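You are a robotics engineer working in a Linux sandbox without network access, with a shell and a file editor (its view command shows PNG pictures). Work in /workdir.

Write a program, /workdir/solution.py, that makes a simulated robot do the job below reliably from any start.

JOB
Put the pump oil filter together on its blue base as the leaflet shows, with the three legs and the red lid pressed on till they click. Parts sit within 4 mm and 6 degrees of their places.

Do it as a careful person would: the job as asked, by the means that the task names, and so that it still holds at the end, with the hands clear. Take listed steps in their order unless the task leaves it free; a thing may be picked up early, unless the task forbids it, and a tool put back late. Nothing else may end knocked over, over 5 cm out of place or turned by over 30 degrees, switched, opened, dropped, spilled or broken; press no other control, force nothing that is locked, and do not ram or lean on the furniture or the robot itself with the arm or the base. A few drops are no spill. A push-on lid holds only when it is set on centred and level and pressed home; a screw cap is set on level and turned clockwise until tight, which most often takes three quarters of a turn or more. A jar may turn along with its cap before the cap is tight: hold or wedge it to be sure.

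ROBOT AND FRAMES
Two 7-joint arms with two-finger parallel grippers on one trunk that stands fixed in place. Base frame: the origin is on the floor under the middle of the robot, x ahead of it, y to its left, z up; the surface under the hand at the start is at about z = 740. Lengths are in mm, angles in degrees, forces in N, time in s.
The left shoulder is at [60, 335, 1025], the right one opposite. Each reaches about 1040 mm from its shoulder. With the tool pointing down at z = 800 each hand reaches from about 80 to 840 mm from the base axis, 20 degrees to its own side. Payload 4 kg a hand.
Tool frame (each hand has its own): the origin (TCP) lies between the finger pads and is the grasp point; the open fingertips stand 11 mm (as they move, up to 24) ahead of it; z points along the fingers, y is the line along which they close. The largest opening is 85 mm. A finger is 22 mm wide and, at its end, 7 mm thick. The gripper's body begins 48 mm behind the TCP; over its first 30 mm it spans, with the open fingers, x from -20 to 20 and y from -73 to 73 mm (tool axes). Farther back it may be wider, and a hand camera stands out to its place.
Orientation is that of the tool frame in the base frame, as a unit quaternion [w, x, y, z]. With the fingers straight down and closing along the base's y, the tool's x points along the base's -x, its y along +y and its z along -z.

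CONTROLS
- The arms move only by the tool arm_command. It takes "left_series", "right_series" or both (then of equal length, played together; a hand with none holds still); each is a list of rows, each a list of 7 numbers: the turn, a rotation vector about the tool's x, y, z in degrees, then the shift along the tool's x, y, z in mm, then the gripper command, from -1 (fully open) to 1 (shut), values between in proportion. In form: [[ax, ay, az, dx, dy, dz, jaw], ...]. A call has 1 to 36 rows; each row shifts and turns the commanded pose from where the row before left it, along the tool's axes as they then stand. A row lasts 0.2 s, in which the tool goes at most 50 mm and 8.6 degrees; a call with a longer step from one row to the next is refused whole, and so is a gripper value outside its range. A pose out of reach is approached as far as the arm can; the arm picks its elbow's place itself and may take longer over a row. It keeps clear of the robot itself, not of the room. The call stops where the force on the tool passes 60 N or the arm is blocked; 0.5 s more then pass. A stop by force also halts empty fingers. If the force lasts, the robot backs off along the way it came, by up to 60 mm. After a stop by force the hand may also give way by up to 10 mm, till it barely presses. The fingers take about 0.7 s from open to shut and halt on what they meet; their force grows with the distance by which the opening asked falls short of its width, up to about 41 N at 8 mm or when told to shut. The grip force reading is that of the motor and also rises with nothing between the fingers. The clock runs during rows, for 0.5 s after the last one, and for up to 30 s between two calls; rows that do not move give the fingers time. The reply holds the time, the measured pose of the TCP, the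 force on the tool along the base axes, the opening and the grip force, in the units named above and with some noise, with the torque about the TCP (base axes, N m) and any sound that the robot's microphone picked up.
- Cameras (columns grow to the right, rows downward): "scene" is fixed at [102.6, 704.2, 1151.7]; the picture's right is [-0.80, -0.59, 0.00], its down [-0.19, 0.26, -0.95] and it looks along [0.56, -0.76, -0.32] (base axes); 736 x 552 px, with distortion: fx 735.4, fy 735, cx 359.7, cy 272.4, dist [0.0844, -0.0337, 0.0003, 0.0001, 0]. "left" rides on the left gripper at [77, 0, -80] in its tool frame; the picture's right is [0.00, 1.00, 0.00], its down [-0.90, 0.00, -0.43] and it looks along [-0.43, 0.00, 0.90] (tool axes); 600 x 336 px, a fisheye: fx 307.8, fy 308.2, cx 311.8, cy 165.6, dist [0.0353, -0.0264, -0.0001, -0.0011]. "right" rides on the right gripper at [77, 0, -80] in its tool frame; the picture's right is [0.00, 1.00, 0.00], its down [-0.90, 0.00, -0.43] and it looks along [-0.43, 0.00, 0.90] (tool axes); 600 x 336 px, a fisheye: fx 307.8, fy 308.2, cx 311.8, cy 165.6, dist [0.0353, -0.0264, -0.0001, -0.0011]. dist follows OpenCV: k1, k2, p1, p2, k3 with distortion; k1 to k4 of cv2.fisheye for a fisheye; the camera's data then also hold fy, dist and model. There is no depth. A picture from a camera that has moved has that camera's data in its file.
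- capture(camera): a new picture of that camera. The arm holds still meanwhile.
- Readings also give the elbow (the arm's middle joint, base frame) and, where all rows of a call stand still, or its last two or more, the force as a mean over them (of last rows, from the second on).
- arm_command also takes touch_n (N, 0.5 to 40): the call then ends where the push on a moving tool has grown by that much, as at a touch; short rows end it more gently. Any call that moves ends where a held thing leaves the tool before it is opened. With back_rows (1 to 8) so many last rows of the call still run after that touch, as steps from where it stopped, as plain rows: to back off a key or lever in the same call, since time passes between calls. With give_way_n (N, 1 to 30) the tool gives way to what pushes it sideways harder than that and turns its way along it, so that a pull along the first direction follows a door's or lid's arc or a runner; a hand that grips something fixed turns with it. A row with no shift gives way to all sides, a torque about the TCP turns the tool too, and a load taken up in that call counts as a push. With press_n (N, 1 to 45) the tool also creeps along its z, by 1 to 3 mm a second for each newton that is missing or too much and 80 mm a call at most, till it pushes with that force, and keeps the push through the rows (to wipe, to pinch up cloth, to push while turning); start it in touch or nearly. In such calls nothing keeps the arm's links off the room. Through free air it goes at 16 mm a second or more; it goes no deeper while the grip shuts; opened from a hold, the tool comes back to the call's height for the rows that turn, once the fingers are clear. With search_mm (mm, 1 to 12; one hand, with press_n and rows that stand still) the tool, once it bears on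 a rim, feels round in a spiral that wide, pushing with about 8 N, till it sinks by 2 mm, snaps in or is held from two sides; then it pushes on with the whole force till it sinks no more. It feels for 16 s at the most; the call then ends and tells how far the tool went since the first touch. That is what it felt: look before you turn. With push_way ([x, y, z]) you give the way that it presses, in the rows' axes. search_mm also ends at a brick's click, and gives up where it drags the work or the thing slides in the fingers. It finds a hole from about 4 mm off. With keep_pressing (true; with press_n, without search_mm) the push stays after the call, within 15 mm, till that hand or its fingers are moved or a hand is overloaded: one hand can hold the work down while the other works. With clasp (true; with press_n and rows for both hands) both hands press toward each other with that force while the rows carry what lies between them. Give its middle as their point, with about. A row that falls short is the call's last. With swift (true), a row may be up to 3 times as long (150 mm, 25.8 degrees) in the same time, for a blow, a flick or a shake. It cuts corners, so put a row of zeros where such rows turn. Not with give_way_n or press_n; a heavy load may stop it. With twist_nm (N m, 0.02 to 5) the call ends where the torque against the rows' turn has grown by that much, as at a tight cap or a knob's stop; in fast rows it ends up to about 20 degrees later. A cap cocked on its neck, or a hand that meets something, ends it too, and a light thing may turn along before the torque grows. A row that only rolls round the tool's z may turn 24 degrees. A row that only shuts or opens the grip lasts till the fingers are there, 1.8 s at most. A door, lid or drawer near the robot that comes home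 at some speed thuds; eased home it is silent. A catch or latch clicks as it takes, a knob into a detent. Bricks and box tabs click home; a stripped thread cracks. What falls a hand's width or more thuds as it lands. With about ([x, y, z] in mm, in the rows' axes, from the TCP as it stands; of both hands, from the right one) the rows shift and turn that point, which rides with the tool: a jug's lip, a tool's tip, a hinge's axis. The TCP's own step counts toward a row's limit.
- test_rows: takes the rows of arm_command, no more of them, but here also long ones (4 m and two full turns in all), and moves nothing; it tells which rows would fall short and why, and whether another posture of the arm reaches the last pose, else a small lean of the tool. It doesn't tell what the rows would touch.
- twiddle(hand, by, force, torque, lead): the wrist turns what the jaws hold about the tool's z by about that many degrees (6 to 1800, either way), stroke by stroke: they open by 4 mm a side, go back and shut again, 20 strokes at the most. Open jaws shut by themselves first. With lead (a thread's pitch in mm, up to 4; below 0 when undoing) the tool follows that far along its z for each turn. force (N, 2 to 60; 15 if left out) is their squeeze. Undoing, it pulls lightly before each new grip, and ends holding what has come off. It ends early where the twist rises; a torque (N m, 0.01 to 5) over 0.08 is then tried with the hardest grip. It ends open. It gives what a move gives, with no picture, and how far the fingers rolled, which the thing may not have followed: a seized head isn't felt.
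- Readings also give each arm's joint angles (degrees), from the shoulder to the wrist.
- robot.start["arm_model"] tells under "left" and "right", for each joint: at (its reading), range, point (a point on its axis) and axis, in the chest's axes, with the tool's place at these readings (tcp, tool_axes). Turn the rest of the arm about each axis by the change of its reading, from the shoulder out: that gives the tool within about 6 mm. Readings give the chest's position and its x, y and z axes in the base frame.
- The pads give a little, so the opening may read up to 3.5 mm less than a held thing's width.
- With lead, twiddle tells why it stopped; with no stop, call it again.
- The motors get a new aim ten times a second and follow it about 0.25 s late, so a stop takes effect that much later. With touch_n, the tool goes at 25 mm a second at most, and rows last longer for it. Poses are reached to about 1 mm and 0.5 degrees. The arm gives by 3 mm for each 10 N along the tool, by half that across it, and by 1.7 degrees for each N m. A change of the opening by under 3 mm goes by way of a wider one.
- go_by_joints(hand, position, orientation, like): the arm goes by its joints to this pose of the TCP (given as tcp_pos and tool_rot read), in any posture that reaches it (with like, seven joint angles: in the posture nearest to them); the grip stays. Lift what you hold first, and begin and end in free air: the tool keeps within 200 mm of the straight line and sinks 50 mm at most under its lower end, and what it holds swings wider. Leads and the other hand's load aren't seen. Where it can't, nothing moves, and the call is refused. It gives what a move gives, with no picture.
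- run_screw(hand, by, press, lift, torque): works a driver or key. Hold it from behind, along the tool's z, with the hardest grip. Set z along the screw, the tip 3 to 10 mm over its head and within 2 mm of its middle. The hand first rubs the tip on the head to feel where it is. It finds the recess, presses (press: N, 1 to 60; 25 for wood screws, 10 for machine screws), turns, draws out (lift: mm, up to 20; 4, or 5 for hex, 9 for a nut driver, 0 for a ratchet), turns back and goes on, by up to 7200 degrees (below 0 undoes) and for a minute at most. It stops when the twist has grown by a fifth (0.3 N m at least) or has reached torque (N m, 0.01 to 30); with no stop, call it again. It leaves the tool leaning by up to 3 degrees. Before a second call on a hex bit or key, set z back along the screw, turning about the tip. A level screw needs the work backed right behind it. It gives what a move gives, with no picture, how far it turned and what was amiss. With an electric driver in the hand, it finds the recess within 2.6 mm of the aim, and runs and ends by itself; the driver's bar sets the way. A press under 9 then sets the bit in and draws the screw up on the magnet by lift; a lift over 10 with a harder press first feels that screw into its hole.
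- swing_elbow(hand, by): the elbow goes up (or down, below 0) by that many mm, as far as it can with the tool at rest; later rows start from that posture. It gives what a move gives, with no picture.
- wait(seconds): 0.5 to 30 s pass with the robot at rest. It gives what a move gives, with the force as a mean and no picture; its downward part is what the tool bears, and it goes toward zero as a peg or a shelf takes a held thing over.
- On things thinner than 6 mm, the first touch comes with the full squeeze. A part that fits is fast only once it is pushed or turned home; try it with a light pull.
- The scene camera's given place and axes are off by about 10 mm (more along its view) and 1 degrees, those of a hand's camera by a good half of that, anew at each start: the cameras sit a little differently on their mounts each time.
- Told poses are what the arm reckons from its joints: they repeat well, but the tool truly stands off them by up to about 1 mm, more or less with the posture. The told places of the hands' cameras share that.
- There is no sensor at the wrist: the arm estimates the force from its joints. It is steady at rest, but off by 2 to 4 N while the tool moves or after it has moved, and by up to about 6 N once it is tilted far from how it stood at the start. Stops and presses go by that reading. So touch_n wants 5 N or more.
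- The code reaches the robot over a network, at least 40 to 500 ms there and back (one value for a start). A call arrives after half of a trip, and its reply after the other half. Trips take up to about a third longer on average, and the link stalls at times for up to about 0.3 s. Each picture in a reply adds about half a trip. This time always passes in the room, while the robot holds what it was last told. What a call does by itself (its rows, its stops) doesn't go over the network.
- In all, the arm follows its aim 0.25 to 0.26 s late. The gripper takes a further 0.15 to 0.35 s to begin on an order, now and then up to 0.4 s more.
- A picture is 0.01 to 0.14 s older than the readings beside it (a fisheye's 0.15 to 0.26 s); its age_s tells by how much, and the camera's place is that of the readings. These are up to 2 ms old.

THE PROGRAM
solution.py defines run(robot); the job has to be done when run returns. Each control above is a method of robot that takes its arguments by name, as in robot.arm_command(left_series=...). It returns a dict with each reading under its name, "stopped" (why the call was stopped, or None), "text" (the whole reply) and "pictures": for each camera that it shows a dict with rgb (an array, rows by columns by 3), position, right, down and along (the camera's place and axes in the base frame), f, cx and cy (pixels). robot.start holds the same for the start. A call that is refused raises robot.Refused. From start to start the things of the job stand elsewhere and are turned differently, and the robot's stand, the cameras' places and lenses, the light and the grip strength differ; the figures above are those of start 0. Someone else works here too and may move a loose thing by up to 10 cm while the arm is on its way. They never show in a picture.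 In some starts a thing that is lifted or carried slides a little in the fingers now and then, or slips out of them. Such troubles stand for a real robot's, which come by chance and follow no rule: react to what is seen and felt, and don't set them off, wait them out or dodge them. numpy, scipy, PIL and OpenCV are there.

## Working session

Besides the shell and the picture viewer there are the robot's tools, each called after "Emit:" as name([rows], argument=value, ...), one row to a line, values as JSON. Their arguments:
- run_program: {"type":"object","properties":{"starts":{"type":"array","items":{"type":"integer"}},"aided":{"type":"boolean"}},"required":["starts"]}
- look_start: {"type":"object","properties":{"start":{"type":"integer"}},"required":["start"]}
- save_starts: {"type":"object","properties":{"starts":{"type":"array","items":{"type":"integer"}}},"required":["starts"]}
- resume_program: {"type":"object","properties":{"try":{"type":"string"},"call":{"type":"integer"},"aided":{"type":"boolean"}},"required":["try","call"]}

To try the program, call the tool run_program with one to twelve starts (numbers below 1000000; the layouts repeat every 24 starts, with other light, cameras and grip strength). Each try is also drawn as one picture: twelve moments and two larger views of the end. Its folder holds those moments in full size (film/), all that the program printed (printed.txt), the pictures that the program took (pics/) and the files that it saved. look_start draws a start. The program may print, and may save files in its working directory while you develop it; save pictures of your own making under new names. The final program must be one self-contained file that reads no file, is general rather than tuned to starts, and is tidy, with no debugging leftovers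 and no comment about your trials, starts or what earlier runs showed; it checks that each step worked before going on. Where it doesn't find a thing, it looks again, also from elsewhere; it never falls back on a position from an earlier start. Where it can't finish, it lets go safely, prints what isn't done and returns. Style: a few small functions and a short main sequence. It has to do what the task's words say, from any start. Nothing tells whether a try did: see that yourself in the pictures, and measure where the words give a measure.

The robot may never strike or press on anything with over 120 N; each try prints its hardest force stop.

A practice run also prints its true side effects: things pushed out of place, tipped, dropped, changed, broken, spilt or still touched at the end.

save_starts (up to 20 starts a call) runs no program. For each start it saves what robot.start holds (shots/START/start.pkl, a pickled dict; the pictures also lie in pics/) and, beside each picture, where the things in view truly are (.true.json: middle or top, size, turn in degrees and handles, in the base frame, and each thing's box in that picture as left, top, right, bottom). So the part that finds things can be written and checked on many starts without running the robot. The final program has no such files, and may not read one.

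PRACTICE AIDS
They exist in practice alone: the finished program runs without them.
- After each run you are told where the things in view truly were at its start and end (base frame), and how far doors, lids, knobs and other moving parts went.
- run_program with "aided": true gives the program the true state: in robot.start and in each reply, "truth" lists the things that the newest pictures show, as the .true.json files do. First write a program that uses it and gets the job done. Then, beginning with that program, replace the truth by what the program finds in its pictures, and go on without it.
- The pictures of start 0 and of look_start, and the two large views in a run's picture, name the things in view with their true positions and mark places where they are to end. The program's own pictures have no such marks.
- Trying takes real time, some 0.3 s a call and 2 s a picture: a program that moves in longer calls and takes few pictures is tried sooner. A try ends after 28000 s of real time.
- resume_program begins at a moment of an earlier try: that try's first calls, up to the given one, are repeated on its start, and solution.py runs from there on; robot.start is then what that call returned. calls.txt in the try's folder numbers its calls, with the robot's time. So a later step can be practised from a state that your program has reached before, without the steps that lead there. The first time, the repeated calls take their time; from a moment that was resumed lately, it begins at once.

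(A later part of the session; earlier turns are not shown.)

```bash
cd /workdir && cat ed.py; cat e.py | head -20; cat L F R; cat src/log.py src/drop.py; cat q.py; cat dev.py; ls runs | tail -20
```

```text
def sub(f,*pairs):
    s=open('/workdir/src/'+f).read()
    for a,b in zip(pairs[::2],pairs[1::2]):
        assert s.count(a)==1,(f,a,s.count(a))
        s=s.replace(a,b)
    open('/workdir/src/'+f,'w').write(s)
def between(f,a,b,new):
    s=open('/workdir/src/'+f).read();i=s.index(a);j=s.index(b,i+1) if b else len(s)
    open('/workdir/src/'+f,'w').write(s[:i]+new+s[j:])
from ed import *
sub('task.py','self.misses[-6:]','self.misses','''        self.pose = None
        raise''','''        self.pose, self.seated = None, False
        raise''','''                return fit, T
        return 0, None
''','''                return fit, T
        part.misses.clear()
        return 0, None
''','''    except Mishap as mishap:
        print(mishap)
    bench.make_way(None)''','''    except (Mishap, robot.Refused) as mishap:
        print(mishap)
    bench.make_way(None)''')
#!/bin/bash
# L run from to [all]
if [ -z "$4" ]; then awk -v a=$2 -v b=$3 '$1>=a && $1<=b' runs/$1/log.txt | grep -v "^ *[0-9]* *[0-9.]*   [lrs]" | grep -v "recheck.*ERR\[[ -]*[01]\.[0-9 ] [ -]*[01]\..*moved \[[ -]*0\.[0-9 ] [ -]*0\."; else awk -v a=$2 -v b=$3 '$1>=a && $1<=b' runs/$1/log.txt| grep -v "recheck.*ERR\[[ -]*[01]\.[0-9 ] [ -]*[01]\..*moved \[[ -]*0\.[0-9 ] [ -]*0\."; fi | sed -E 's/^ *([0-9]+) +[0-9.]+ +/\1 /; s/ +/ /g' | cut -c1-170
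#!/bin/bash
# L without the routine rechecks of other parts
./L $1 $2 $3 $5 | grep -E "$4|!!|PLAN|lower|INSPECT|^[0-9]+ [lr] " | cut -c1-${W:-135}
#!/bin/bash
# summary of a batch
for d in runs/$1_start*; do echo "$d: $(grep -h '!!' $d/log.txt | sed -E 's/^ *([0-9]+) +[0-9.]+ !! /\1 /' | tr '\n' ';' | cut -c1-300)"; done


# ======== development wrapper (not part of the final program)
import pickle, time, traceback
np.set_printoptions(precision=1, suppress=True, linewidth=220)
NAMES={'filter base':'base','catch beaker':'beaker','cup bracket':'bracket','filter cup':'cup','brass strainer':'strainer','paper cartridge':'cartridge','spreader disc':'spreader','filter lid':'lid','oil funnel':'funnel','stand leg':'leg'}
LOG=[];SHOTS=[];TRUTH=[];CLOCK=[0,0];BENCH=[]
def log(*a): LOG.append(f'{CLOCK[1]:3d} {CLOCK[0]:6.1f} '+' '.join(map(str,a)))
def tru(name,T):
    if T is None: return 'None'
    lo,hi=at(T,BODIES[name]).min(0),at(T,BODIES[name]).max(0);c=(lo+hi)/2
    if name in('base','bracket'): c=at(T,(0,14.5 if name=='base' else 17.9,5))
    s=f'{name}@{T[:3,3]} t{tilt_of(T):.1f}'
    m=[t for t in TRUTH if NAMES.get(t['name'])==name]
    if m:
        t=min(m,key=lambda t:norm(np.array(t['centre'][:2])-c[:2]))
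        s+=f" ERR{np.r_[c[:2]-t['centre'][:2],lo[2]-t['foot_top_z'][0]]} t{t['tilt']}"
    return s
def hook(owner,name,after):
    f=owner[name] if isinstance(owner,dict) else getattr(owner,name)
    def g(*a,**k):
        r=f(*a,**k)
        try: after(r,*a,**k)
        except Exception: log('LOGERR',traceback.format_exc())
        return r
    owner.__setitem__(name,g) if isinstance(owner,dict) else setattr(owner,name,g)
class Spy:
    def __init__(s,r): s.r=r;s.start=r.start;s.Refused=r.Refused
    def __getattr__(s,n):
        def f(**k):
            r=getattr(s.r,n)(**k);CLOCK[0]=r.get('clock',CLOCK[0]);CLOCK[1]+=1
            if n=='capture': TRUTH[:]=r.get('truth') or []
            elif n=='swing_elbow': log('  swing',r[k['hand']+'_elbow'],np.round(r[k['hand']+'_joint angles']).astype(int))
            else:
                h='left' if 'left_series' in k else 'right';import sys
                st=str(r['stopped']);st='touch' if 'as much as was' in st else st[:70]
                who=[x.name for x in traceback.extract_stack()[-6:-1] if x.name not in('g','send','move','f')][-2:]
                log(' ',h[0],'.'.join(who),len(k[h+'_series']),{a:b for a,b in k.items() if 'series' not in a} or '',np.array(r[h+'_tcp_pos']),'F',np.array(r[h+'_ft_force']),'gap',r[h+'_finger_gap'],'q',np.round(r[h+'_joint angles']).astype(int),'' if st=='None' else 'STOP '+st,r.get('heard') or '')
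            return r
        return f
def shot(v,arm):
    b=BENCH[0]
    SHOTS.append(dict(n=CLOCK[1],hand=arm.side,pic=v.picture,tool=v.tool,gap=v.gap,wood=v.wood,truth=list(TRUTH),tag=[x.name for x in traceback.extract_stack()[-7:-2] if x.name!='g'][-2:],things=[(n,T.copy()) for n,T in b.things()]))
G=globals()
hook(Arm,'look',shot)
hook(Bench,'__init__',lambda r,b,robot:BENCH.append(b))
hook(G,'fit_mount',lambda r,v:log('MOUNT',r,v[0].mount[:3,3],np.round(turn_of(inv(pose((77,0,-80))@tip_over(-25.45)@spin(90))@v[0].mount),2).tolist()))
hook(G,'detect',lambda r,n,v,o=(),c=0:len(v)>1 and log('detect',f'{r[0]:.2f}',tru(n,r[1])))
hook(G,'recheck',lambda r,n,T,v,o=():traceback.extract_stack()[-3].name!='settle' and log('recheck',f'{r[0]:.2f}',tru(n,r[1]),'moved',r[1][:3,3]-T[:3,3]))
hook(G,'in_fingers',lambda r,n,T,v:log('in_fingers',f'{r[0]:.2f}',tru(n,r[1]),'moved',r[1][:3,3]-T[:3,3]))
hook(G,'plan',lambda r,b,p,g:log('== PLAN',p.name,r[0].side,'grasp',r[1].tool[:3,3],f'lean {180-tilt_of(r[2]@r[1].tool):.0f} head {heading_of(r[2]@r[1].tool):.0f}','seat' if r[3] is g else f'to {r[3].pose[:3,3]} t{tilt_of(r[3].pose):.0f}'))
hook(G,'lower',lambda r,a,p,aim,t,f:log('lower',r,'off',(a.pose@a.held)[:3,3]-aim[:3,3],tru(p.name,aim)))
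hook(Bench,'inspect',lambda r,b,a,p:log('INSPECT',r,p.seated,p.pressed,tru(p.name,p.pose),'off',p.pose is not None and p.pose[:3,3]-p.seat[:3,3]))
hook(Bench,'look_closer',lambda r,b,p:log('CLOSER',tru(p.name,p.pose)))
hook(G,'settle',lambda r,n,T,v,o=():'look_closer' in [x.name for x in traceback.extract_stack()] and log('settle',f'{r[0]:.2f}',tru(n,r[1])))
hook(G,'fit_leg',lambda r,T,v,o:log('fit_leg',f'{r[0]:.2f}',tru('leg',r[1])))
hook(G,'best_of',lambda r,n,*a,**k:traceback.extract_stack()[-3].name=='inspect' and log('seatfit',n,f'{r[0]:.2f}'))
real_run=run
def print(*a):
    import builtins;log('!!',*a);builtins.print(f'{CLOCK[1]}:',*a)
def run(robot):
    t=time.process_time()
    try: real_run(Spy(robot))
    finally:
        log('cpu',time.process_time()-t)
        open('log.txt','w').write('\n'.join(LOG)+'\n')
        pickle.dump(dict(shots=SHOTS,mounts={a.side:a.mount for a in BENCH[0].arms} if BENCH else {}),open('dev.pkl','wb'))

# ---- deliberate drops, to practise the recovery
DROPS=[];NOW=[None];RNG=[]
_bring=bring
def bring(bench,arm,part,where):
    if not RNG:
        RNG.append(np.random.default_rng(int(abs(arm.robot.start['left_tcp_pos'][0]*1000+arm.robot.start['right_tcp_pos'][1]*10))+SEED))
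        DROPS.extend([1+RNG[0].integers(3),RNG[0].choice(PICK)])
    k=bench.parts.index(part)
    NOW[0]=k if k in DROPS else None
    if k in DROPS: DROPS.remove(k)
    return _bring(bench,arm,part,where)
_send=Arm.send
def send(self,rows,**o):
    if NOW[0] is None or len(rows)<10: return _send(self,rows,**o)
    NOW[0]=None;k=min(int(len(rows)*RNG[0].uniform(.2,.85)),len(rows)-5);j=1-2*(self.gap+8)/85
    R=[[*map(float,r),self.jaw if i<k-2 else float(j)] for i,r in enumerate(rows[:k+2])]
    for f in range(0,len(R),36): self.reply=self.robot.arm_command(**{self.side+'_series':R[f:f+36]})
    log('!! DROP row',k,'of',len(rows),self.pose[:3,3])
    _send(self,[[0]*6]*3);return True
Arm.send=send
SEED=2;PICK=[0,4,4,5,5,7,9,10]
import re,glob,sys
for d in sorted(sum([glob.glob(f'runs/{r}_start*') for r in sys.argv[1:]],[])):
    last={};bad={}
    for l in open(d+'/log.txt'):
        m=re.search(r'^ *(\d+) +\S+ +([lr]) (\S+) (\d+) .*?(\[[^\]]*\]) F .* q \[([^\]]*)\]',l)
        if m:
            q=list(map(int,m[6].split()));h=m[2];b=q[5]<12 or abs(q[4])>100 or abs(q[6])>170 or q[5]>114
            if b and not bad.get(h): print(d[5:],last.get(h),'=>',m[1],h,m[3],m[5],q)
            if bad.get(h) and not b: print('     ok again',m[1],h,m[3],q)
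            bad[h]=b;last[h]=(m[1],m[3],m[5],q)
import pickle,glob,json,time,sys
exec(''.join(open(f'/workdir/src/{n}.py').read() for n in ('geo','shapes','see','move','task')))
from sheet import sheet
np.set_printoptions(precision=2,suppress=True,linewidth=200)
NAMES={'filter base':'base','catch beaker':'beaker','cup bracket':'bracket','filter cup':'cup','brass strainer':'strainer','paper cartridge':'cartridge','spreader disc':'spreader','filter lid':'lid','oil funnel':'funnel','stand leg':'leg'}
NOM=pose((77,0,-80))@tip_over(-25.45)@spin(90)
def tpose(t):
    n=NAMES[t['name']];T=pose((*t['centre'][:2],t['foot_top_z'][0]),(0,0,t['yaw'] if n in('base','bracket') else 0))
    return T@pose((0,{'base':-14.5,'bracket':-17.9}.get(n,0),0))
def truth(tr): return [(NAMES[t['name']],tpose(t),t['tilt']) for t in tr or [] if t['name'] in NAMES]
def load_old(d,M,keep=lambda t:True):
    S=pickle.load(open(d+'/shots.pkl','rb'));V=[];W={}
    for s in S:
        if s['pic']['rgb'].shape[0]!=336 or not(s['tag']=='over' or keep(s['tag'])): continue
        h=s['hand'];T=camera_pose(s['pic'])@inv(NOM);T[:3,3]=s['last'][h+'_tcp_pos']
        v=View(s['pic'],T,s['last'][h+'_finger_gap'],M[h],W.get(h));W[h]=v.wood;v.tag=s['tag'];v.hand=h;v.truth=truth(s['truth']);V.append(v)
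    return V
def load(d,keep=lambda s:True):
    D=pickle.load(open(d+'/dev.pkl','rb'));V=[]
    for s in D['shots']:
        if keep(s):
            v=View(s['pic'],s['tool'],s['gap'],D['mounts'][s['hand']],s['wood']);v.n=s['n'];v.tag=s['tag'];v.hand=s['hand'];v.things=s['things'];v.truth=truth(s['truth']);v.raw=s['truth'];V.append(v)
    return V
def draw(v,things,scale=2,mask=False,occl=True):
    im=cv2.resize(v.picture['rgb'],None,fx=scale,fy=scale,interpolation=cv2.INTER_CUBIC)
    for i,(n,T) in enumerate(things):
        px,_=v.trace(T,*v.outline(n,T,things[:i]+things[i+1:] if occl else ()))
        for p,o in zip(px,v.sample(v.open,px[None])[0] if len(px) else []):
            if o>.5: cv2.circle(im,tuple(np.round(((p+.5)*scale-.5)*16).astype(int)),12,(255,0,255),-1,cv2.LINE_AA,4)
    if mask:
        c,_=cv2.findContours(cv2.resize(v.open,None,fx=scale,fy=scale).round().astype(np.uint8),cv2.RETR_LIST,cv2.CHAIN_APPROX_NONE);cv2.drawContours(im,c,-1,(0,255,255),1)
    return im
def score(n,T,V,o=()): return match(n,T[None],V,o)[0]
class Fake:
    def __init__(s): s.start=pickle.load(open('/workdir/shots/0/start.pkl','rb'))
016_start6
016_start7
016_start8
016_start9
017_start28
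017_start29
017_start30
017_start33
017_start35
017_start37
017_start38
017_start39
018_start30
018_start31
018_start32
018_start34
018_start36
018_start38
018_start40
018_start41
```

```bash
cd /workdir && python q.py 015 016 017 018 | cut -c1-220; ./R 018; grep -h "swing" runs/018_start3[0-4]/log.txt | head -30 | cut -c1-120
```

```text
016_start6 ('116', 'shift.take', '[491.4 294.3 822.9]', [-63, 59, -61, 123, 34, 13, 50]) => 117 l shift.take [491.  294.2 777.7] [-60, 63, -54, 123, 37, 7, 51]
     ok again 120 l bring.travel [13, 65, -21, 60, 30, 107, 10]
016_start6 ('373', 'look_closer.travel', '[653.5 171.  906. ]', [0, 53, -36, 58, 28, 77, 72]) => 375 l take.travel [720.6 130.1 891.5] [50, 46, 36, 103, -21, -9, -15]
     ok again 382 l overview.look_from [52, 11, 42, 99, -6, 63, -8]
016_start6 ('402', 'look_closer.travel', '[643.  119.7 906.5]', [29, 50, 21, 57, -17, 76, 59]) => 404 l take.travel [724.  135.1 891.1] [-30, 63, -64, 100, -62, -20, 116]
     ok again 411 l overview.look_from [55, 12, 46, 99, -7, 63, -7]
016_start6 ('433', 'take.travel', '[723.5 137.9 891. ]', [-8, 45, -18, 98, -100, 20, 135]) => 435 l shift.take [723.9 137.7 822.9] [-8, 54, -16, 96, -106, 25, 148]
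     ok again 439 l shift.rise [-8, 51, -16, 96, -98, 25, 140]
016_start6 ('462', 'take.travel', '[723.3 137.8 891.1]', [-3, 45, -8, 96, -94, 28, 128]) => 464 l shift.take [724.2 138.9 822.9] [-3, 53, -7, 96, -104, 31, 142]
     ok again 468 l shift.rise [-4, 50, -8, 96, -99, 30, 137]
016_start6 ('483', 'make_way.park', '[ 399.7 -449.4 1050.8]', [-51, 10, -37, 96, 6, 75, 13]) => 493 r take.travel [721.8 126.8 890. ] [28, 62, -40, 69, 102, 54, 80]
     ok again 496 r shift.rise [27, 57, -43, 66, 95, 57, 89]
016_start6 ('519', 'look_closer.travel', '[644.  142.9 906.1]', [13, 49, -12, 58, 9, 74, 61]) => 521 l take.travel [666.4 142.5 906. ] [18, 74, 1, 3, 0, 117, 5]
     ok again 524 l shift.rise [17, 57, -3, 29, 4, 109, 4]
016_start6 ('545', 'look_closer.travel', '[643.2 139.9 906.1]', [12, 49, -15, 58, 11, 74, 57]) => 547 l take.travel [721.  128.2 891.7] [56, 50, 44, 100, -28, -4, -16]
     ok again 554 l overview.look_from [59, 12, 52, 99, -9, 63, -5]
016_start6 ('574', 'look_closer.travel', '[645.6 150.9 905.9]', [26, 49, 22, 60, -17, 74, 83]) => 576 l take.travel [723.6 137.4 891.5] [-1, 43, -9, 100, -110, 22, 138]
     ok again 583 l overview.look_from [72, 18, 72, 99, -18, 66, 4]
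017_start29 ('326', 'take.travel', '[597.2 -42.1 907.9]', [31, 40, -24, 108, 99, 54, 8]) => 328 r shift.take [597.6 -43.6 824.9] [33, 51, -21, 110, 112, 56, -7]
     ok again 332 r bring.travel [-23, 72, -69, 88, 22, 46, 73]
018_start34 ('115', 'close_ups.travel', '[699.1 314.7 826.4]', [8, 57, 16, 57, -14, 68, -69]) => 117 l take.travel [589.2 381.8 870.7] [-37, 34, -26, 124, 38, -14, -5]
     ok again 122 l bring.travel [10, 61, -28, 69, 32, 105, 4]
018_start34 ('148', 'close_ups.travel', '[624.6 145.1 841.4]', [16, 49, -4, 69, 3, 62, -75]) => 150 l take.travel [556.1 238.  849.4] [10, 43, 27, 136, 53, -65, -17]
018_start38 ('127', 'take.travel', '[459.2 321.1 842.1]', [-21, 26, -3, 135, -88, 24, -39]) => 129 l shift.take [460.1 320.5 782.5] [-16, 37, 2, 136, -112, 29, -13]
     ok again 133 l bring.travel [30, 52, 25, 70, -7, 61, -84]
runs/018_start30: 40 DROP row 18 of 36 [660.2 132.2 859.6];44 the beaker slipped out;131 DROP row 12 of 37 [672.2 130.6 875.9];135 the leg slipped out;192 the funnel slipped out;319 the funnel is not where it was;357 The filter is put together.;
runs/018_start31: 84 DROP row 22 of 44 [564.   67.8 860.2];93 the leg slipped out;165 DROP row 20 of 36 [ 536.3 -123.6  960.6];169 the cup slipped out;206 the strainer is not between the fingers;299 The filter is put together.;
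runs/018_start32: 55 DROP row 16 of 25 [686.5 118.8 874. ];59 the leg slipped out;234 DROP row 24 of 31 [ 654.2   21.7 1027.3];238 the cartridge slipped out;264 the cartridge is not where it was;303 the cartridge is not where it was;386 The filter is put together.;
runs/018_start34: 90 DROP row 8 of 25 [685.5 236.8 875.6];94 the leg slipped out;166 DROP row 6 of 33 [573.1 232.7 868.9];170 the bracket slipped out;235 the bracket is not where it was;385 The filter is put together.;
runs/018_start36: 38 the beaker is not where it was;90 DROP row 9 of 23 [709.5 233.  894.3];94 the leg slipped out;257 DROP row 19 of 34 [579.  102.6 988.9];261 the funnel slipped out;283 the funnel is not where it was;305 the funnel is not where it was;347 the funnel is not where it was;369 the funnel is not where i
runs/018_start38: 71 DROP row 6 of 26 [715.2 260.5 913.7];75 the leg slipped out;133 DROP row 16 of 28 [649.2 215.2 835. ];137 the funnel slipped out;271 the funnel did not go into its place;310 The filter is put together.;
runs/018_start40: 71 the leg slipped out;126 DROP row 19 of 43 [654.7  31.7 945.4];130 the leg slipped out;164 DROP row 10 of 32 [571.3  13.5 875. ];168 the bracket slipped out;222 the strainer slipped out;325 The filter is put together.;
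runs/018_start41: 85 DROP row 15 of 21 [663.8  80.3 889.9];92 the leg slipped out;177 the cup is not where it was;228 DROP row 14 of 40 [ 512.  -124.2  876.1];232 the cartridge slipped out;314 The filter is put together.;
  2    7.3   swing [108.0, -369.1, 1441.1] [-34   9 -17  97   2  75  17]
 18   50.7   swing [102.2, 393.0, 1439.2] [-51  11 -38  96   7  76  12]
 34  105.7   swing [107.9, -377.1, 1440.1] [-39   9 -23  96   4  75  16]
 52  137.9   swing [103.1, 382.9, 1439.9] [-46  10 -31  96   5  75  14]
 60  160.4   swing [102.0, -383.1, 1440.0] [-46  10 -31  97   5  75  13]
 68  177.7   swing [104.1, 376.3, 1440.9] [-41   9 -24  97   4  74  16]
 97  239.1   swing [102.2, -380.9, 1440.0] [-46   9 -30  97   5  75  14]
143  327.3   swing [105.0, 374.9, 1441.0] [-40   9 -24  97   4  75  16]
151  349.3   swing [98.9, -390.9, 1439.0] [-52  10 -39  97   7  75  12]
200  461.8   swing [106.9, 367.8, 1441.0] [-34   8 -17  97   3  74  16]
293  657.1   swing [100.0, -397.9, 1438.0] [-54  11 -42  96   8  75  11]
301  673.6   swing [107.1, 365.1, 1441.0] [-31   8 -14  97   2  75  17]
321  717.0   swing [100.0, -390.9, 1439.0] [-52  10 -38  97   7  75  12]
329  728.1   swing [105.9, 373.1, 1441.0] [-38   9 -22  97   3  75  16]
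357  783.8   swing [110.0, -362.0, 1441.0] [-28   8  -9  97   1  75  18]
  2    7.7   swing [109.1, -369.0, 1441.1] [-34   9 -16  97   3  75  17]
 18   56.0   swing [115.1, 348.1, 1442.1] [-12   8   9  98  -2  74  22]
 34  118.2   swing [99.0, -398.1, 1438.0] [-55  11 -42  96   8  76  12]
101  274.3   swing [116.2, 339.1, 1442.0] [-4  8 18 98 -2 75 22]
109  297.9   swing [107.1, -373.0, 1440.9] [-37   9 -21  96   3  75  16]
159  442.2   swing [112.9, 350.1, 1442.3] [-15   8   5  97  -1  75  20]
171  470.2   swing [106.9, -364.9, 1440.9] [-32   8 -14  97   2  75  17]
179  484.9   swing [109.0, 357.1, 1442.0] [-23   8  -4  97   1  75  19]
208  554.5   swing [106.0, -371.9, 1441.0] [-37   9 -21  97   3  75  16]
216  568.3   swing [107.0, 363.9, 1442.2] [-30   8 -12  98   2  74  18]
224  588.8   swing [105.0, -383.1, 1439.8] [-45  10 -30  96   5  75  14]
299  765.2   swing [113.1, 350.1, 1441.9] [-15   8   6  98  -1  75  21]
  2    7.4   swing [108.0, -365.8, 1441.1] [-32   8 -14  97   2  75  17]
 18   51.7   swing [108.9, 370.1, 1440.8] [-34   9 -17  97   3  75  17]
 34  108.0   swing [106.1, -372.9, 1441.0] [-38   9 -21  97   3  74  17]
```

```bash
cd /workdir && ./L 018_start34 140 200 a | cut -c1-190
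```

```text
140 l shift.rise 6 [602.2 81.7 911.7] F [ 0.5 0.6 -1.5] gap 28.8 q [ 3 40 -31 84 19 46 9] 
142 l inspect.look_from 5 [666.9 145.3 971.9] F [0.9 0.4 0.5] gap 28.8 q [ -4 42 -33 68 16 61 20] 
143 seatfit leg 0.93
143 INSPECT None True True leg@[606.9 77.4 751.1] t0.1 ERR[-0.1 0.3 0.1] t0 off [-0.5 0. 0.1]
144 l close_ups.travel 21 [476.4 248.3 842. ] F [-0.1 0.1 -0.6] gap 85.1 q [ 8 31 -4 107 2 42 -69] 
146 l close_ups.travel 7 [551.1 196.2 841.6] F [-0.4 0.9 -0.6] gap 85.1 q [ 13 39 -4 90 4 51 -74] 
148 l close_ups.travel 7 [624.6 145.1 841.4] F [ 1. 1.9 -0.8] gap 85.1 q [ 16 49 -4 69 3 62 -75] 
149 settle 0.78 funnel@[596.5 210.8 743.8] t53.9 ERR[-8.9 9.9 28. ] t53
149 settle 0.24 funnel@[551.6 241.9 743.8] t54.0 ERR[ 0.8 -5.7 28. ] t53
149 settle 0.28 funnel@[565.6 251.3 776.8] t126.0 ERR[15.1 4.6 9.1] t53
149 settle 0.28 funnel@[563.1 237.7 740. ] t0.0 ERR[-14.9 13.7 28. ] t53
149 CLOSER funnel@[596.5 210.8 743.8] t53.9 ERR[-8.9 9.9 28. ] t53
149 == PLAN funnel left grasp [ 0. 0. 59.8] lean 54 head -34 to [730.6 180.6 752.7] t0
150 l take.travel 20 [556.1 238. 849.4] F [-0.2 -0.7 1.4] gap 78.4 q [ 10 43 27 136 53 -65 -17] 
151 recheck 0.80 funnel@[596.5 210.7 743.8] t53.9 ERR[-9. 9.7 28.1] t53 moved [ 0. -0. 0.]
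152 l shift.take 19 {'touch_n': 8} [556.5 237.7 778.4] F [-0.2 -1.7 1.2] gap 78.4 q [ 8 56 24 135 46 -74 -10] 
153 recheck 0.84 funnel@[596.1 210.8 743.8] t53.9 ERR[-9.3 9.6 28.1] t53 moved [-0.3 0. 0. ]
154 l take.grip 1 [556.6 237.7 778.5] F [ 0. -1.7 1.1] gap 54.4 q [ 8 56 24 135 46 -74 -10] 
155 l bring.travel 20 [730.5 181.4 866.2] F [ 0.2 2.2 -0.3] gap 54.4 q [ 24 66 48 36 137 -88 -149] 
156 in_fingers 0.83 funnel@[731.3 181.4 806.9] t0.4 ERR[0.1 0.1 0.9] t1 moved [ 0.4 -0.3 -0.2]
157 l lower 3 [730.1 180.7 862.9] F [-0.4 1.9 -1.1] gap 54.4 q [ 24 67 48 34 136 -89 -149] 
158 l lower 26 {'touch_n': 8} [730.7 180.5 813. ] F [1. 0.1 0.8] gap 54.4 q [ 25 70 48 40 135 -83 -146] STOP touch 
158 lower True off [ 0.7 -0.6 1. ] funnel@[730.6 180.6 752.7] t0.0 ERR[ -0.4 -0.4 -53.3] t1
159 l shift.grip 1 [729.9 180.4 813. ] F [0.2 0.8 0.7] gap 68.5 q [ 25 69 48 40 135 -83 -146] 
160 l shift.rise 6 [730.4 181.5 883. ] F [ 0.4 -0.5 -1. ] gap 68.5 q [ 24 66 50 33 135 -91 -149] 
160 == PLAN bracket left grasp [ 47.1 -22. 25.3] lean 0 head -52 seat
161 l take.travel 10 [565.8 272.8 825.1] F [0.5 0.2 1. ] gap 47.7 q [ 34 48 47 92 140 -58 -102] 
163 l shift.take 16 {'touch_n': 8} [567.7 273.7 764.8] F [0.3 0.5 0.9] gap 47.7 q [ 31 53 42 94 136 -51 -99] 
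165 l take.grip 1 [567.8 273.6 765. ] F [0.5 0.7 0. ] gap 28.0 q [ 31 53 42 94 136 -51 -99] 
166 l bring.travel 8 [573.1 232.7 868.9] F [ 0.2 1.4 -1.2] gap 35.5 q [ 40 47 53 87 140 -66 -123] 
166 !! DROP row 6 of 33 [573.1 232.7 868.9]
167 l bring.travel 3 [573.1 233. 868.5] F [ 0.5 1.5 -1. ] gap 0.0 q [ 40 47 53 87 140 -66 -123] 
169 l shift.grip 1 [573.1 233. 868.5] F [ 0.3 1.6 -0.9] gap 38.7 q [ 40 47 53 87 140 -66 -123] 
170 l shift.rise 6 [573.7 232.9 938.8] F [ 0.3 0.3 -0.5] gap 38.7 q [ 41 42 56 81 144 -75 -126] 
170 !! the bracket slipped out
171 l overview.look_from 11 [ 469.6 219.6 1040.1] F [ 1.6 1. -1.9] gap 85.1 q [ 77 29 91 99 147 -73 -161] 
173 l overview.look_from 7 [ 600.6 199.5 1040.2] F [-1.7 0.6 -0.4] gap 85.1 q [ 67 38 85 92 132 -62 -156] 
175 l overview.look_from 7 [ 739.5 199.6 1039.4] F [-1.1 -1.2 0.3] gap 85.1 q [ 43 50 74 62 124 -72 -163] 
177 l make_way.park 14 [ 400.5 450.6 1049.9] F [ 1. 0.8 -1.1] gap 85.1 q [ 44 23 89 99 157 -81 -131] 
178 swing [143.0, 283.9, 1434.9] [ 34 12 66 99 169 -76 -146]
179 r overview.look_from 10 [ 470.2 -219.8 1039.7] F [ 0.9 -0.7 0.8] gap 85.1 q [ -4 12 -25 97 9 64 -24] 
181 r overview.look_from 7 [ 600.4 -200.6 1040.7] F [ 0.5 -1.3 -0.1] gap 85.1 q [ 2 20 -21 90 21 49 -32] 
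183 r overview.look_from 7 [ 739.1 -200.8 1040.4] F [ 0.7 -2.6 -0.6] gap 85.1 q [ 4 38 -20 60 23 60 -25] 
184 recheck 0.72 rack@[730.8 285.7 740. ] t0.0 moved [0.2 0.1 0. ]
184 recheck 0.64 bracket@[596.8 224.6 740. ] t0.0 ERR[-2. 2.5 0. ] t0 moved [-2.2 -7.8 0. ]
184 recheck 0.78 strainer@[ 531.7 -324.4 740. ] t0.0 ERR[ 0.7 -0.4 0. ] t0 moved [0. 0. 0.]
184 == PLAN bracket left grasp [ 47.1 -22. 25.3] lean 0 head -51 seat
185 r make_way.park 14 [ 400.8 -449.5 1050.9] F [0.5 0.2 0.1] gap 85.1 q [-38 9 -21 96 3 75 16] 
186 swing [107.0, -374.0, 1441.0] [-38 9 -21 96 3 75 16]
187 l take.travel 17 [563.1 263.7 826. ] F [ 1.8 0.9 -1.3] gap 47.2 q [ 29 44 36 92 150 -54 -112] 
188 recheck 0.57 bracket@[597.1 223.4 740. ] t0.0 ERR[-1.9 1.4 0. ] t0 moved [ 0.4 -1.2 -0. ]
189 l shift.take 17 {'touch_n': 8} [564.8 264.5 765.5] F [ 1.7 0.6 -0.1] gap 47.2 q [ 26 50 32 94 146 -46 -108] 
190 recheck 0.54 bracket@[596.9 223.4 740. ] t0.0 ERR[-2.2 1.4 0. ] t0 moved [-0.2 0. 0. ]
191 l take.grip 1 [564.8 264.3 765.7] F [1.3 1.4 0. ] gap 27.5 q [ 26 50 32 94 146 -46 -108] 
192 l bring.travel 33 [589.9 100.2 932.9] F [-0.9 1.1 -0.1] gap 27.5 q [ 53 79 116 69 92 -117 -175] 
193 in_fingers 0.41 bracket@[641.8 112.9 911.3] t5.2 ERR[-1.4 -3.2 -2.5] t1 moved [1.2 0.3 3.8]
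194 l bring.travel 14 [589.2 100.8 935.9] F [-0.3 0.9 -1.3] gap 27.5 q [ 53 78 116 69 92 -118 -175] 
195 in_fingers 0.49 bracket@[641.6 114.1 914. ] t4.6 ERR[-0.6 -1.9 -2. ] t1 moved [ 0.4 0.6 -0.4]
196 l bring.travel 14 [589.3 101. 934.7] F [-0.7 0. -1. ] gap 27.5 q [ 53 78 115 69 92 -117 -175] 
197 in_fingers 0.60 bracket@[641.9 115.1 911.9] t3.8 ERR[-0. -0.8 -2.1] t1 moved [ 0.3 0.8 -0.8]
198 l bring.travel 14 [587.5 100.9 934.6] F [ 1.1 -0.3 -0.7] gap 27.5 q [ 53 78 115 69 92 -117 -175] 
199 in_fingers 0.88 bracket@[639.5 116.1 909.5] t0.6 ERR[-0.7 -0.4 -0.2] t0 moved [-0.5 0.6 -2.2]
200 l bring.travel 14 [587.8 100.9 933.4] F [ 1. -0.2 -1. ] gap 27.5 q [ 53 78 115 70 92 -117 -175] 
```

```bash
cd /workdir && ./L 018_start38 252 312 a | cut -c1-150; ./L 018_start36 261 310 | cut -c1-150
```

```text
253 l close_ups.travel 7 [599. 253.5 834.8] F [ 0.6 -0.3 0.1] gap 85.1 q [ 1 45 -13 82 11 55 -1] 
255 l close_ups.travel 7 [576.3 166.8 835.7] F [ 0. -1. 0.4] gap 85.1 q [ 10 44 -12 83 11 54 -10] 
256 settle 0.69 funnel@[612.5 218.1 744.4] t63.0 ERR[ 4.8 6.1 22. ] t62
256 settle 0.24 funnel@[636.7 291.7 744.4] t63.0 ERR[ 4.1 19.7 22. ] t62
256 settle 0.18 funnel@[624.8 282.2 769.8] t117.0 ERR[-6.7 10.2 1.4] t62
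256 settle 0.22 funnel@[631.4 261.9 740. ] t0.0 ERR[11.4 19.9 22. ] t62
256 CLOSER funnel@[612.5 218.1 744.4] t63.0 ERR[ 4.8 6.1 22. ] t62
256 == PLAN funnel left grasp [-10.5 0. 62.6] lean 31 head 74 seat
257 l take.travel 18 [626.5 267.4 842.3] F [ 1.9 -2. 0.8] gap 78.3 q [-11 55 -5 65 -25 74 -56] 
258 recheck 0.89 funnel@[613.1 216.8 744.4] t63.0 ERR[ 5.9 4.8 22. ] t62 moved [ 0.6 -1.3 0. ]
259 l shift.take 17 {'touch_n': 8} [627.2 266. 781.7] F [ 0.7 -1.9 0.8] gap 78.3 q [-11 61 -5 66 -26 69 -54] 
260 recheck 0.74 funnel@[612.6 214.6 744.4] t63.0 ERR[ 4.8 2.6 22. ] t62 moved [-0.6 -2.2 0. ]
261 l shift.take 4 {'touch_n': 8} [627.3 263.6 782.8] F [ 0.9 -0.6 -1.3] gap 78.3 q [-10 60 -5 66 -26 69 -54] 
262 l take.grip 1 [627.2 263.6 782.7] F [ 1. -1.1 -1.1] gap 56.1 q [-10 60 -5 66 -25 69 -54] 
263 l bring.travel 36 [ 670.5 41.6 1049.2] F [ 0.3 -0.9 -0.3] gap 56.1 q [ 45 44 15 50 20 75 -73] 
264 in_fingers 0.69 funnel@[679.8 46.8 995.7] t1.1 ERR[-1.8 -0.5 7.6] t2 moved [-0.4 -0.1 9.4]
264 recheck 0.13 bracket@[680.3 46.4 856.4] t0.3 ERR[1.3 1.4 0.1] t0 moved [ 1. 0.9 -0. ]
264 recheck 0.10 base@[680.3 48.9 740. ] t0.0 ERR[ 2. 2.8 -0. ] t0 moved [0.8 3.6 0. ]
265 l bring.travel 36 [624.8 258.5 808.5] F [ 0.6 -1. -0.7] gap 56.1 q [-10 58 -5 66 -25 71 -55] 
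266 in_fingers 0.65 funnel@[612.9 217.2 775.1] t63.1 ERR[ 7.5 10.2 26.6] t62 moved [ 0. -0.1 0.2]
267 l lower 3 [624.2 259.4 805.3] F [ 0.7 -0.2 -0.8] gap 56.1 q [-10 58 -5 67 -25 70 -55] 
268 l lower 18 {'touch_n': 8} [624.1 259.4 782.5] F [ 0. -0.9 1.1] gap 56.1 q [-10 60 -5 68 -25 68 -54] STOP touch 
269 in_fingers 0.72 funnel@[612.5 218.1 749.1] t63.1 ERR[ 6.8 11.2 26.6] t62 moved [ 0. 0.2 -0.1]
269 lower True off [0.1 0. 4.6] funnel@[612.5 218.1 744.4] t63.0 ERR[ 6.8 11.1 22. ] t62
270 l shift.grip 1 [624.1 259.3 782.4] F [ 0.1 -0.9 0. ] gap 68.9 q [-10 60 -5 68 -25 68 -54] 
271 l shift.rise 6 [623.9 259.5 852.3] F [ 1.3 -1.3 0.2] gap 68.9 q [-10 54 -5 66 -25 75 -58] 
271 !! the funnel did not go into its place
272 l overview.look_from 20 [ 471. 220.4 1040.5] F [ 0.7 -0.5 0.8] gap 84.7 q [ 6 11 -13 96 6 64 -21] 
274 l overview.look_from 7 [ 599.9 200. 1040.6] F [ 0.4 -0.8 -1. ] gap 84.7 q [ 10 19 -10 91 15 48 -27] 
276 l overview.look_from 7 [ 739.3 199.9 1040.1] F [ 0.9 -0.1 0.3] gap 84.7 q [ 8 37 -11 61 15 59 -20] 
278 l make_way.park 14 [ 399.3 447.9 1050.6] F [ 0.6 -1.2 -0.2] gap 84.7 q [-26 8 -8 97 1 75 18] 
279 swing [107.9, 360.0, 1442.0] [-26 8 -8 97 1 75 18]
280 r overview.look_from 10 [ 469.6 -219.4 1039.6] F [-1.9 0.9 -0.2] gap 85.1 q [ 7 10 -12 97 6 63 -21] 
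282 r overview.look_from 7 [ 599.6 -200.6 1039.9] F [0.8 1. 0.8] gap 85.1 q [ 11 19 -9 90 15 48 -27] 
284 r overview.look_from 7 [ 739.5 -201.2 1039.1] F [-0.6 0.4 0.9] gap 85.1 q [ 9 37 -8 61 13 59 -19] 
285 recheck 0.75 bracket@[678.2 45.6 856.4] t0.3 ERR[-1. 0.3 0.1] t0 moved [-1.2 0.1 0. ]
285 recheck 0.68 rack@[731.5 285.4 740. ] t0.0 moved [0.2 0. 0. ]
285 recheck 0.56 funnel@[612.5 213.5 744.4] t63.0 ERR[ 7.2 7.3 26. ] t63 moved [ 0. -4.6 -0. ]
285 detect 0.62 funnel@[612.2 213.5 744.4] t63.0 ERR[ 7.4 7.3 26. ] t63
286 r make_way.park 14 [ 400.9 -449.7 1049.6] F [ 0.5 -0.1 -0.3] gap 85.1 q [-24 8 -6 97 1 75 19] 
287 swing [110.9, -359.0, 1440.9] [-24 8 -6 97 1 75 19]
288 l close_ups.travel 15 [632.4 335.8 834.6] F [ 0.9 -0.9 0.2] gap 84.7 q [ -7 48 -12 75 11 58 13] 
290 l close_ups.travel 7 [601.7 251. 834.9] F [1.3 0.3 1.1] gap 84.7 q [ 2 45 -12 81 10 55 4] 
292 l close_ups.travel 8 [569.5 166.8 899.1] F [ 1.4 -0.5 0.2] gap 84.7 q [ 9 39 -14 80 10 62 -5] 
293 settle 0.75 funnel@[611. 213.6 744.4] t63.0 ERR[ 6.4 7.4 26. ] t63
293 settle 0.24 funnel@[638.9 286. 744.4] t63.0 ERR[ 2.3 20.2 26. ] t63
293 settle 0.17 funnel@[626.9 268.1 769.8] t117.0 ERR[-10.2 2.3 5.4] t63
293 settle 0.23 funnel@[633.9 254.3 740. ] t0.0 ERR[12.9 18.3 26. ] t63
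293 CLOSER funnel@[611. 213.6 744.4] t63.0 ERR[ 6.4 7.4 26. ] t63
293 == PLAN funnel left grasp [-5.4 0. 62. ] lean 47 head 69 seat
294 l take.travel 20 [630.7 262.5 843.9] F [ 1.9 -1.6 -1. ] gap 78.1 q [-16 67 -9 49 -30 92 -52] 
295 recheck 0.87 funnel@[611.7 212.6 744.4] t63.0 ERR[ 7.2 6.4 26. ] t63 moved [ 0.7 -1. 0. ]
296 l shift.take 18 {'touch_n': 8} [630.6 261.8 777.3] F [ 0.3 -1.6 -1.2] gap 78.1 q [-15 72 -8 50 -30 87 -48] 
297 recheck 0.69 funnel@[610.5 209.8 744.4] t63.0 ERR[ 5.5 3.6 26. ] t63 moved [-1.2 -2.9 0. ]
298 l shift.take 4 {'touch_n': 8} [629.7 258.7 777.9] F [ 1.5 0. -0.7] gap 78.1 q [-15 72 -8 50 -30 87 -48] 
299 l take.grip 1 [629.7 258.7 777.7] F [ 1.1 -0.4 -0.9] gap 53.9 q [-15 72 -8 50 -30 87 -48] 
300 l bring.travel 35 [ 672.1 45.7 1048. ] F [ 1.6 -1.3 -0.1] gap 53.9 q [ 32 45 6 41 7 83 -48] 
301 in_fingers 0.83 funnel@[678.5 46.7 989.6] t1.3 ERR[-2.3 -0.4 0.5] t1 moved [-0. 0.1 3.5]
302 l lower 3 [ 672.8 44.7 1044.7] F [1.2 0.3 0.4] gap 53.9 q [ 32 46 6 40 8 83 -48] 
303 l lower 28 {'touch_n': 8} [673.1 43.8 987.8] F [1.1 0.2 0.9] gap 53.9 q [ 33 46 6 50 8 73 -50] STOP touch 
303 lower True off [ 0.2 -0.3 -1. ] funnel@[679.3 45.3 930.5] t1.0 ERR[ -1.3 -2. -58.6] t1
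304 l shift.grip 1 [673.1 43.7 987.7] F [ 1.2 -0.4 0.4] gap 68.4 q [ 33 46 6 50 8 73 -50] 
305 l shift.rise 6 [ 673.8 43.7 1057.7] F [1.5 0.7 0.2] gap 68.4 q [ 32 46 6 37 7 86 -48] 
307 l inspect.look_from 5 [ 644. 128.6 1116.7] F [ 1. -0.4 -0.5] gap 68.4 q [ 27 34 6 48 7 85 -42] 
308 seatfit funnel 0.90
308 INSPECT None True False funnel@[680.3 45.6 928.8] t0.9 ERR[-1.3 0.1 -0.2] t0 off [ 0.6 0.2 -1.7]
309 l make_way.park 14 [ 399.5 450.1 1051.1] F [ 1.6 -0.1 0.1] gap 68.4 q [-10 8 11 97 -1 75 21] 
310 swing [116.1, 346.0, 1441.9] [-10 8 10 97 -1 75 21]
310 !! The filter is put together.
310 cpu 111.64258954900001
261 !! the funnel slipped out
275 recheck 0.71 rack@[731.4 284.8 740. ] t0.0 moved [-0. 0.5 0. ]
275 recheck 0.02 funnel@[475.7 177.4 740. ] t0.0 ERR[-101.3 -210.6 26. ] t62 moved [-0.2 -0.5 -0. ]
275 detect 0.45 funnel@[598.4 374.6 744.4] t63.0 ERR[-8.2 4.9 26. ] t62
283 settle 0.38 funnel@[599. 375.3 744.4] t63.0 ERR[-7.7 3.8 26. ] t62
283 settle 0.24 funnel@[530.4 409.2 744.4] t63.0 ERR[-17.1 1.9 26. ] t62
283 settle 0.22 funnel@[536.5 396.4 769.8] t117.0 ERR[-11. -10.5 5.4] t62
283 settle 0.20 funnel@[559.2 400.7 740. ] t0.0 ERR[-17.8 12.7 26. ] t62
283 !! the funnel is not where it was
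297 recheck 0.71 rack@[731.3 285.2 740. ] t0.0 moved [-0.1 0.4 0. ]
297 detect 0.43 funnel@[598.1 373.7 744.4] t63.0 ERR[-8.4 5. 26. ] t62
305 settle 0.37 funnel@[601.3 372.7 744.4] t63.0 ERR[-5.2 3.3 26. ] t62
305 settle 0.25 funnel@[530.8 408.7 744.4] t63.0 ERR[-16.8 0.8 26. ] t62
305 settle 0.22 funnel@[536.2 395.7 769.8] t117.0 ERR[-11.3 -11.3 5.4] t62
305 settle 0.20 funnel@[560.5 401.3 740. ] t0.0 ERR[-16.5 13.3 26. ] t62
305 !! the funnel is not where it was
```

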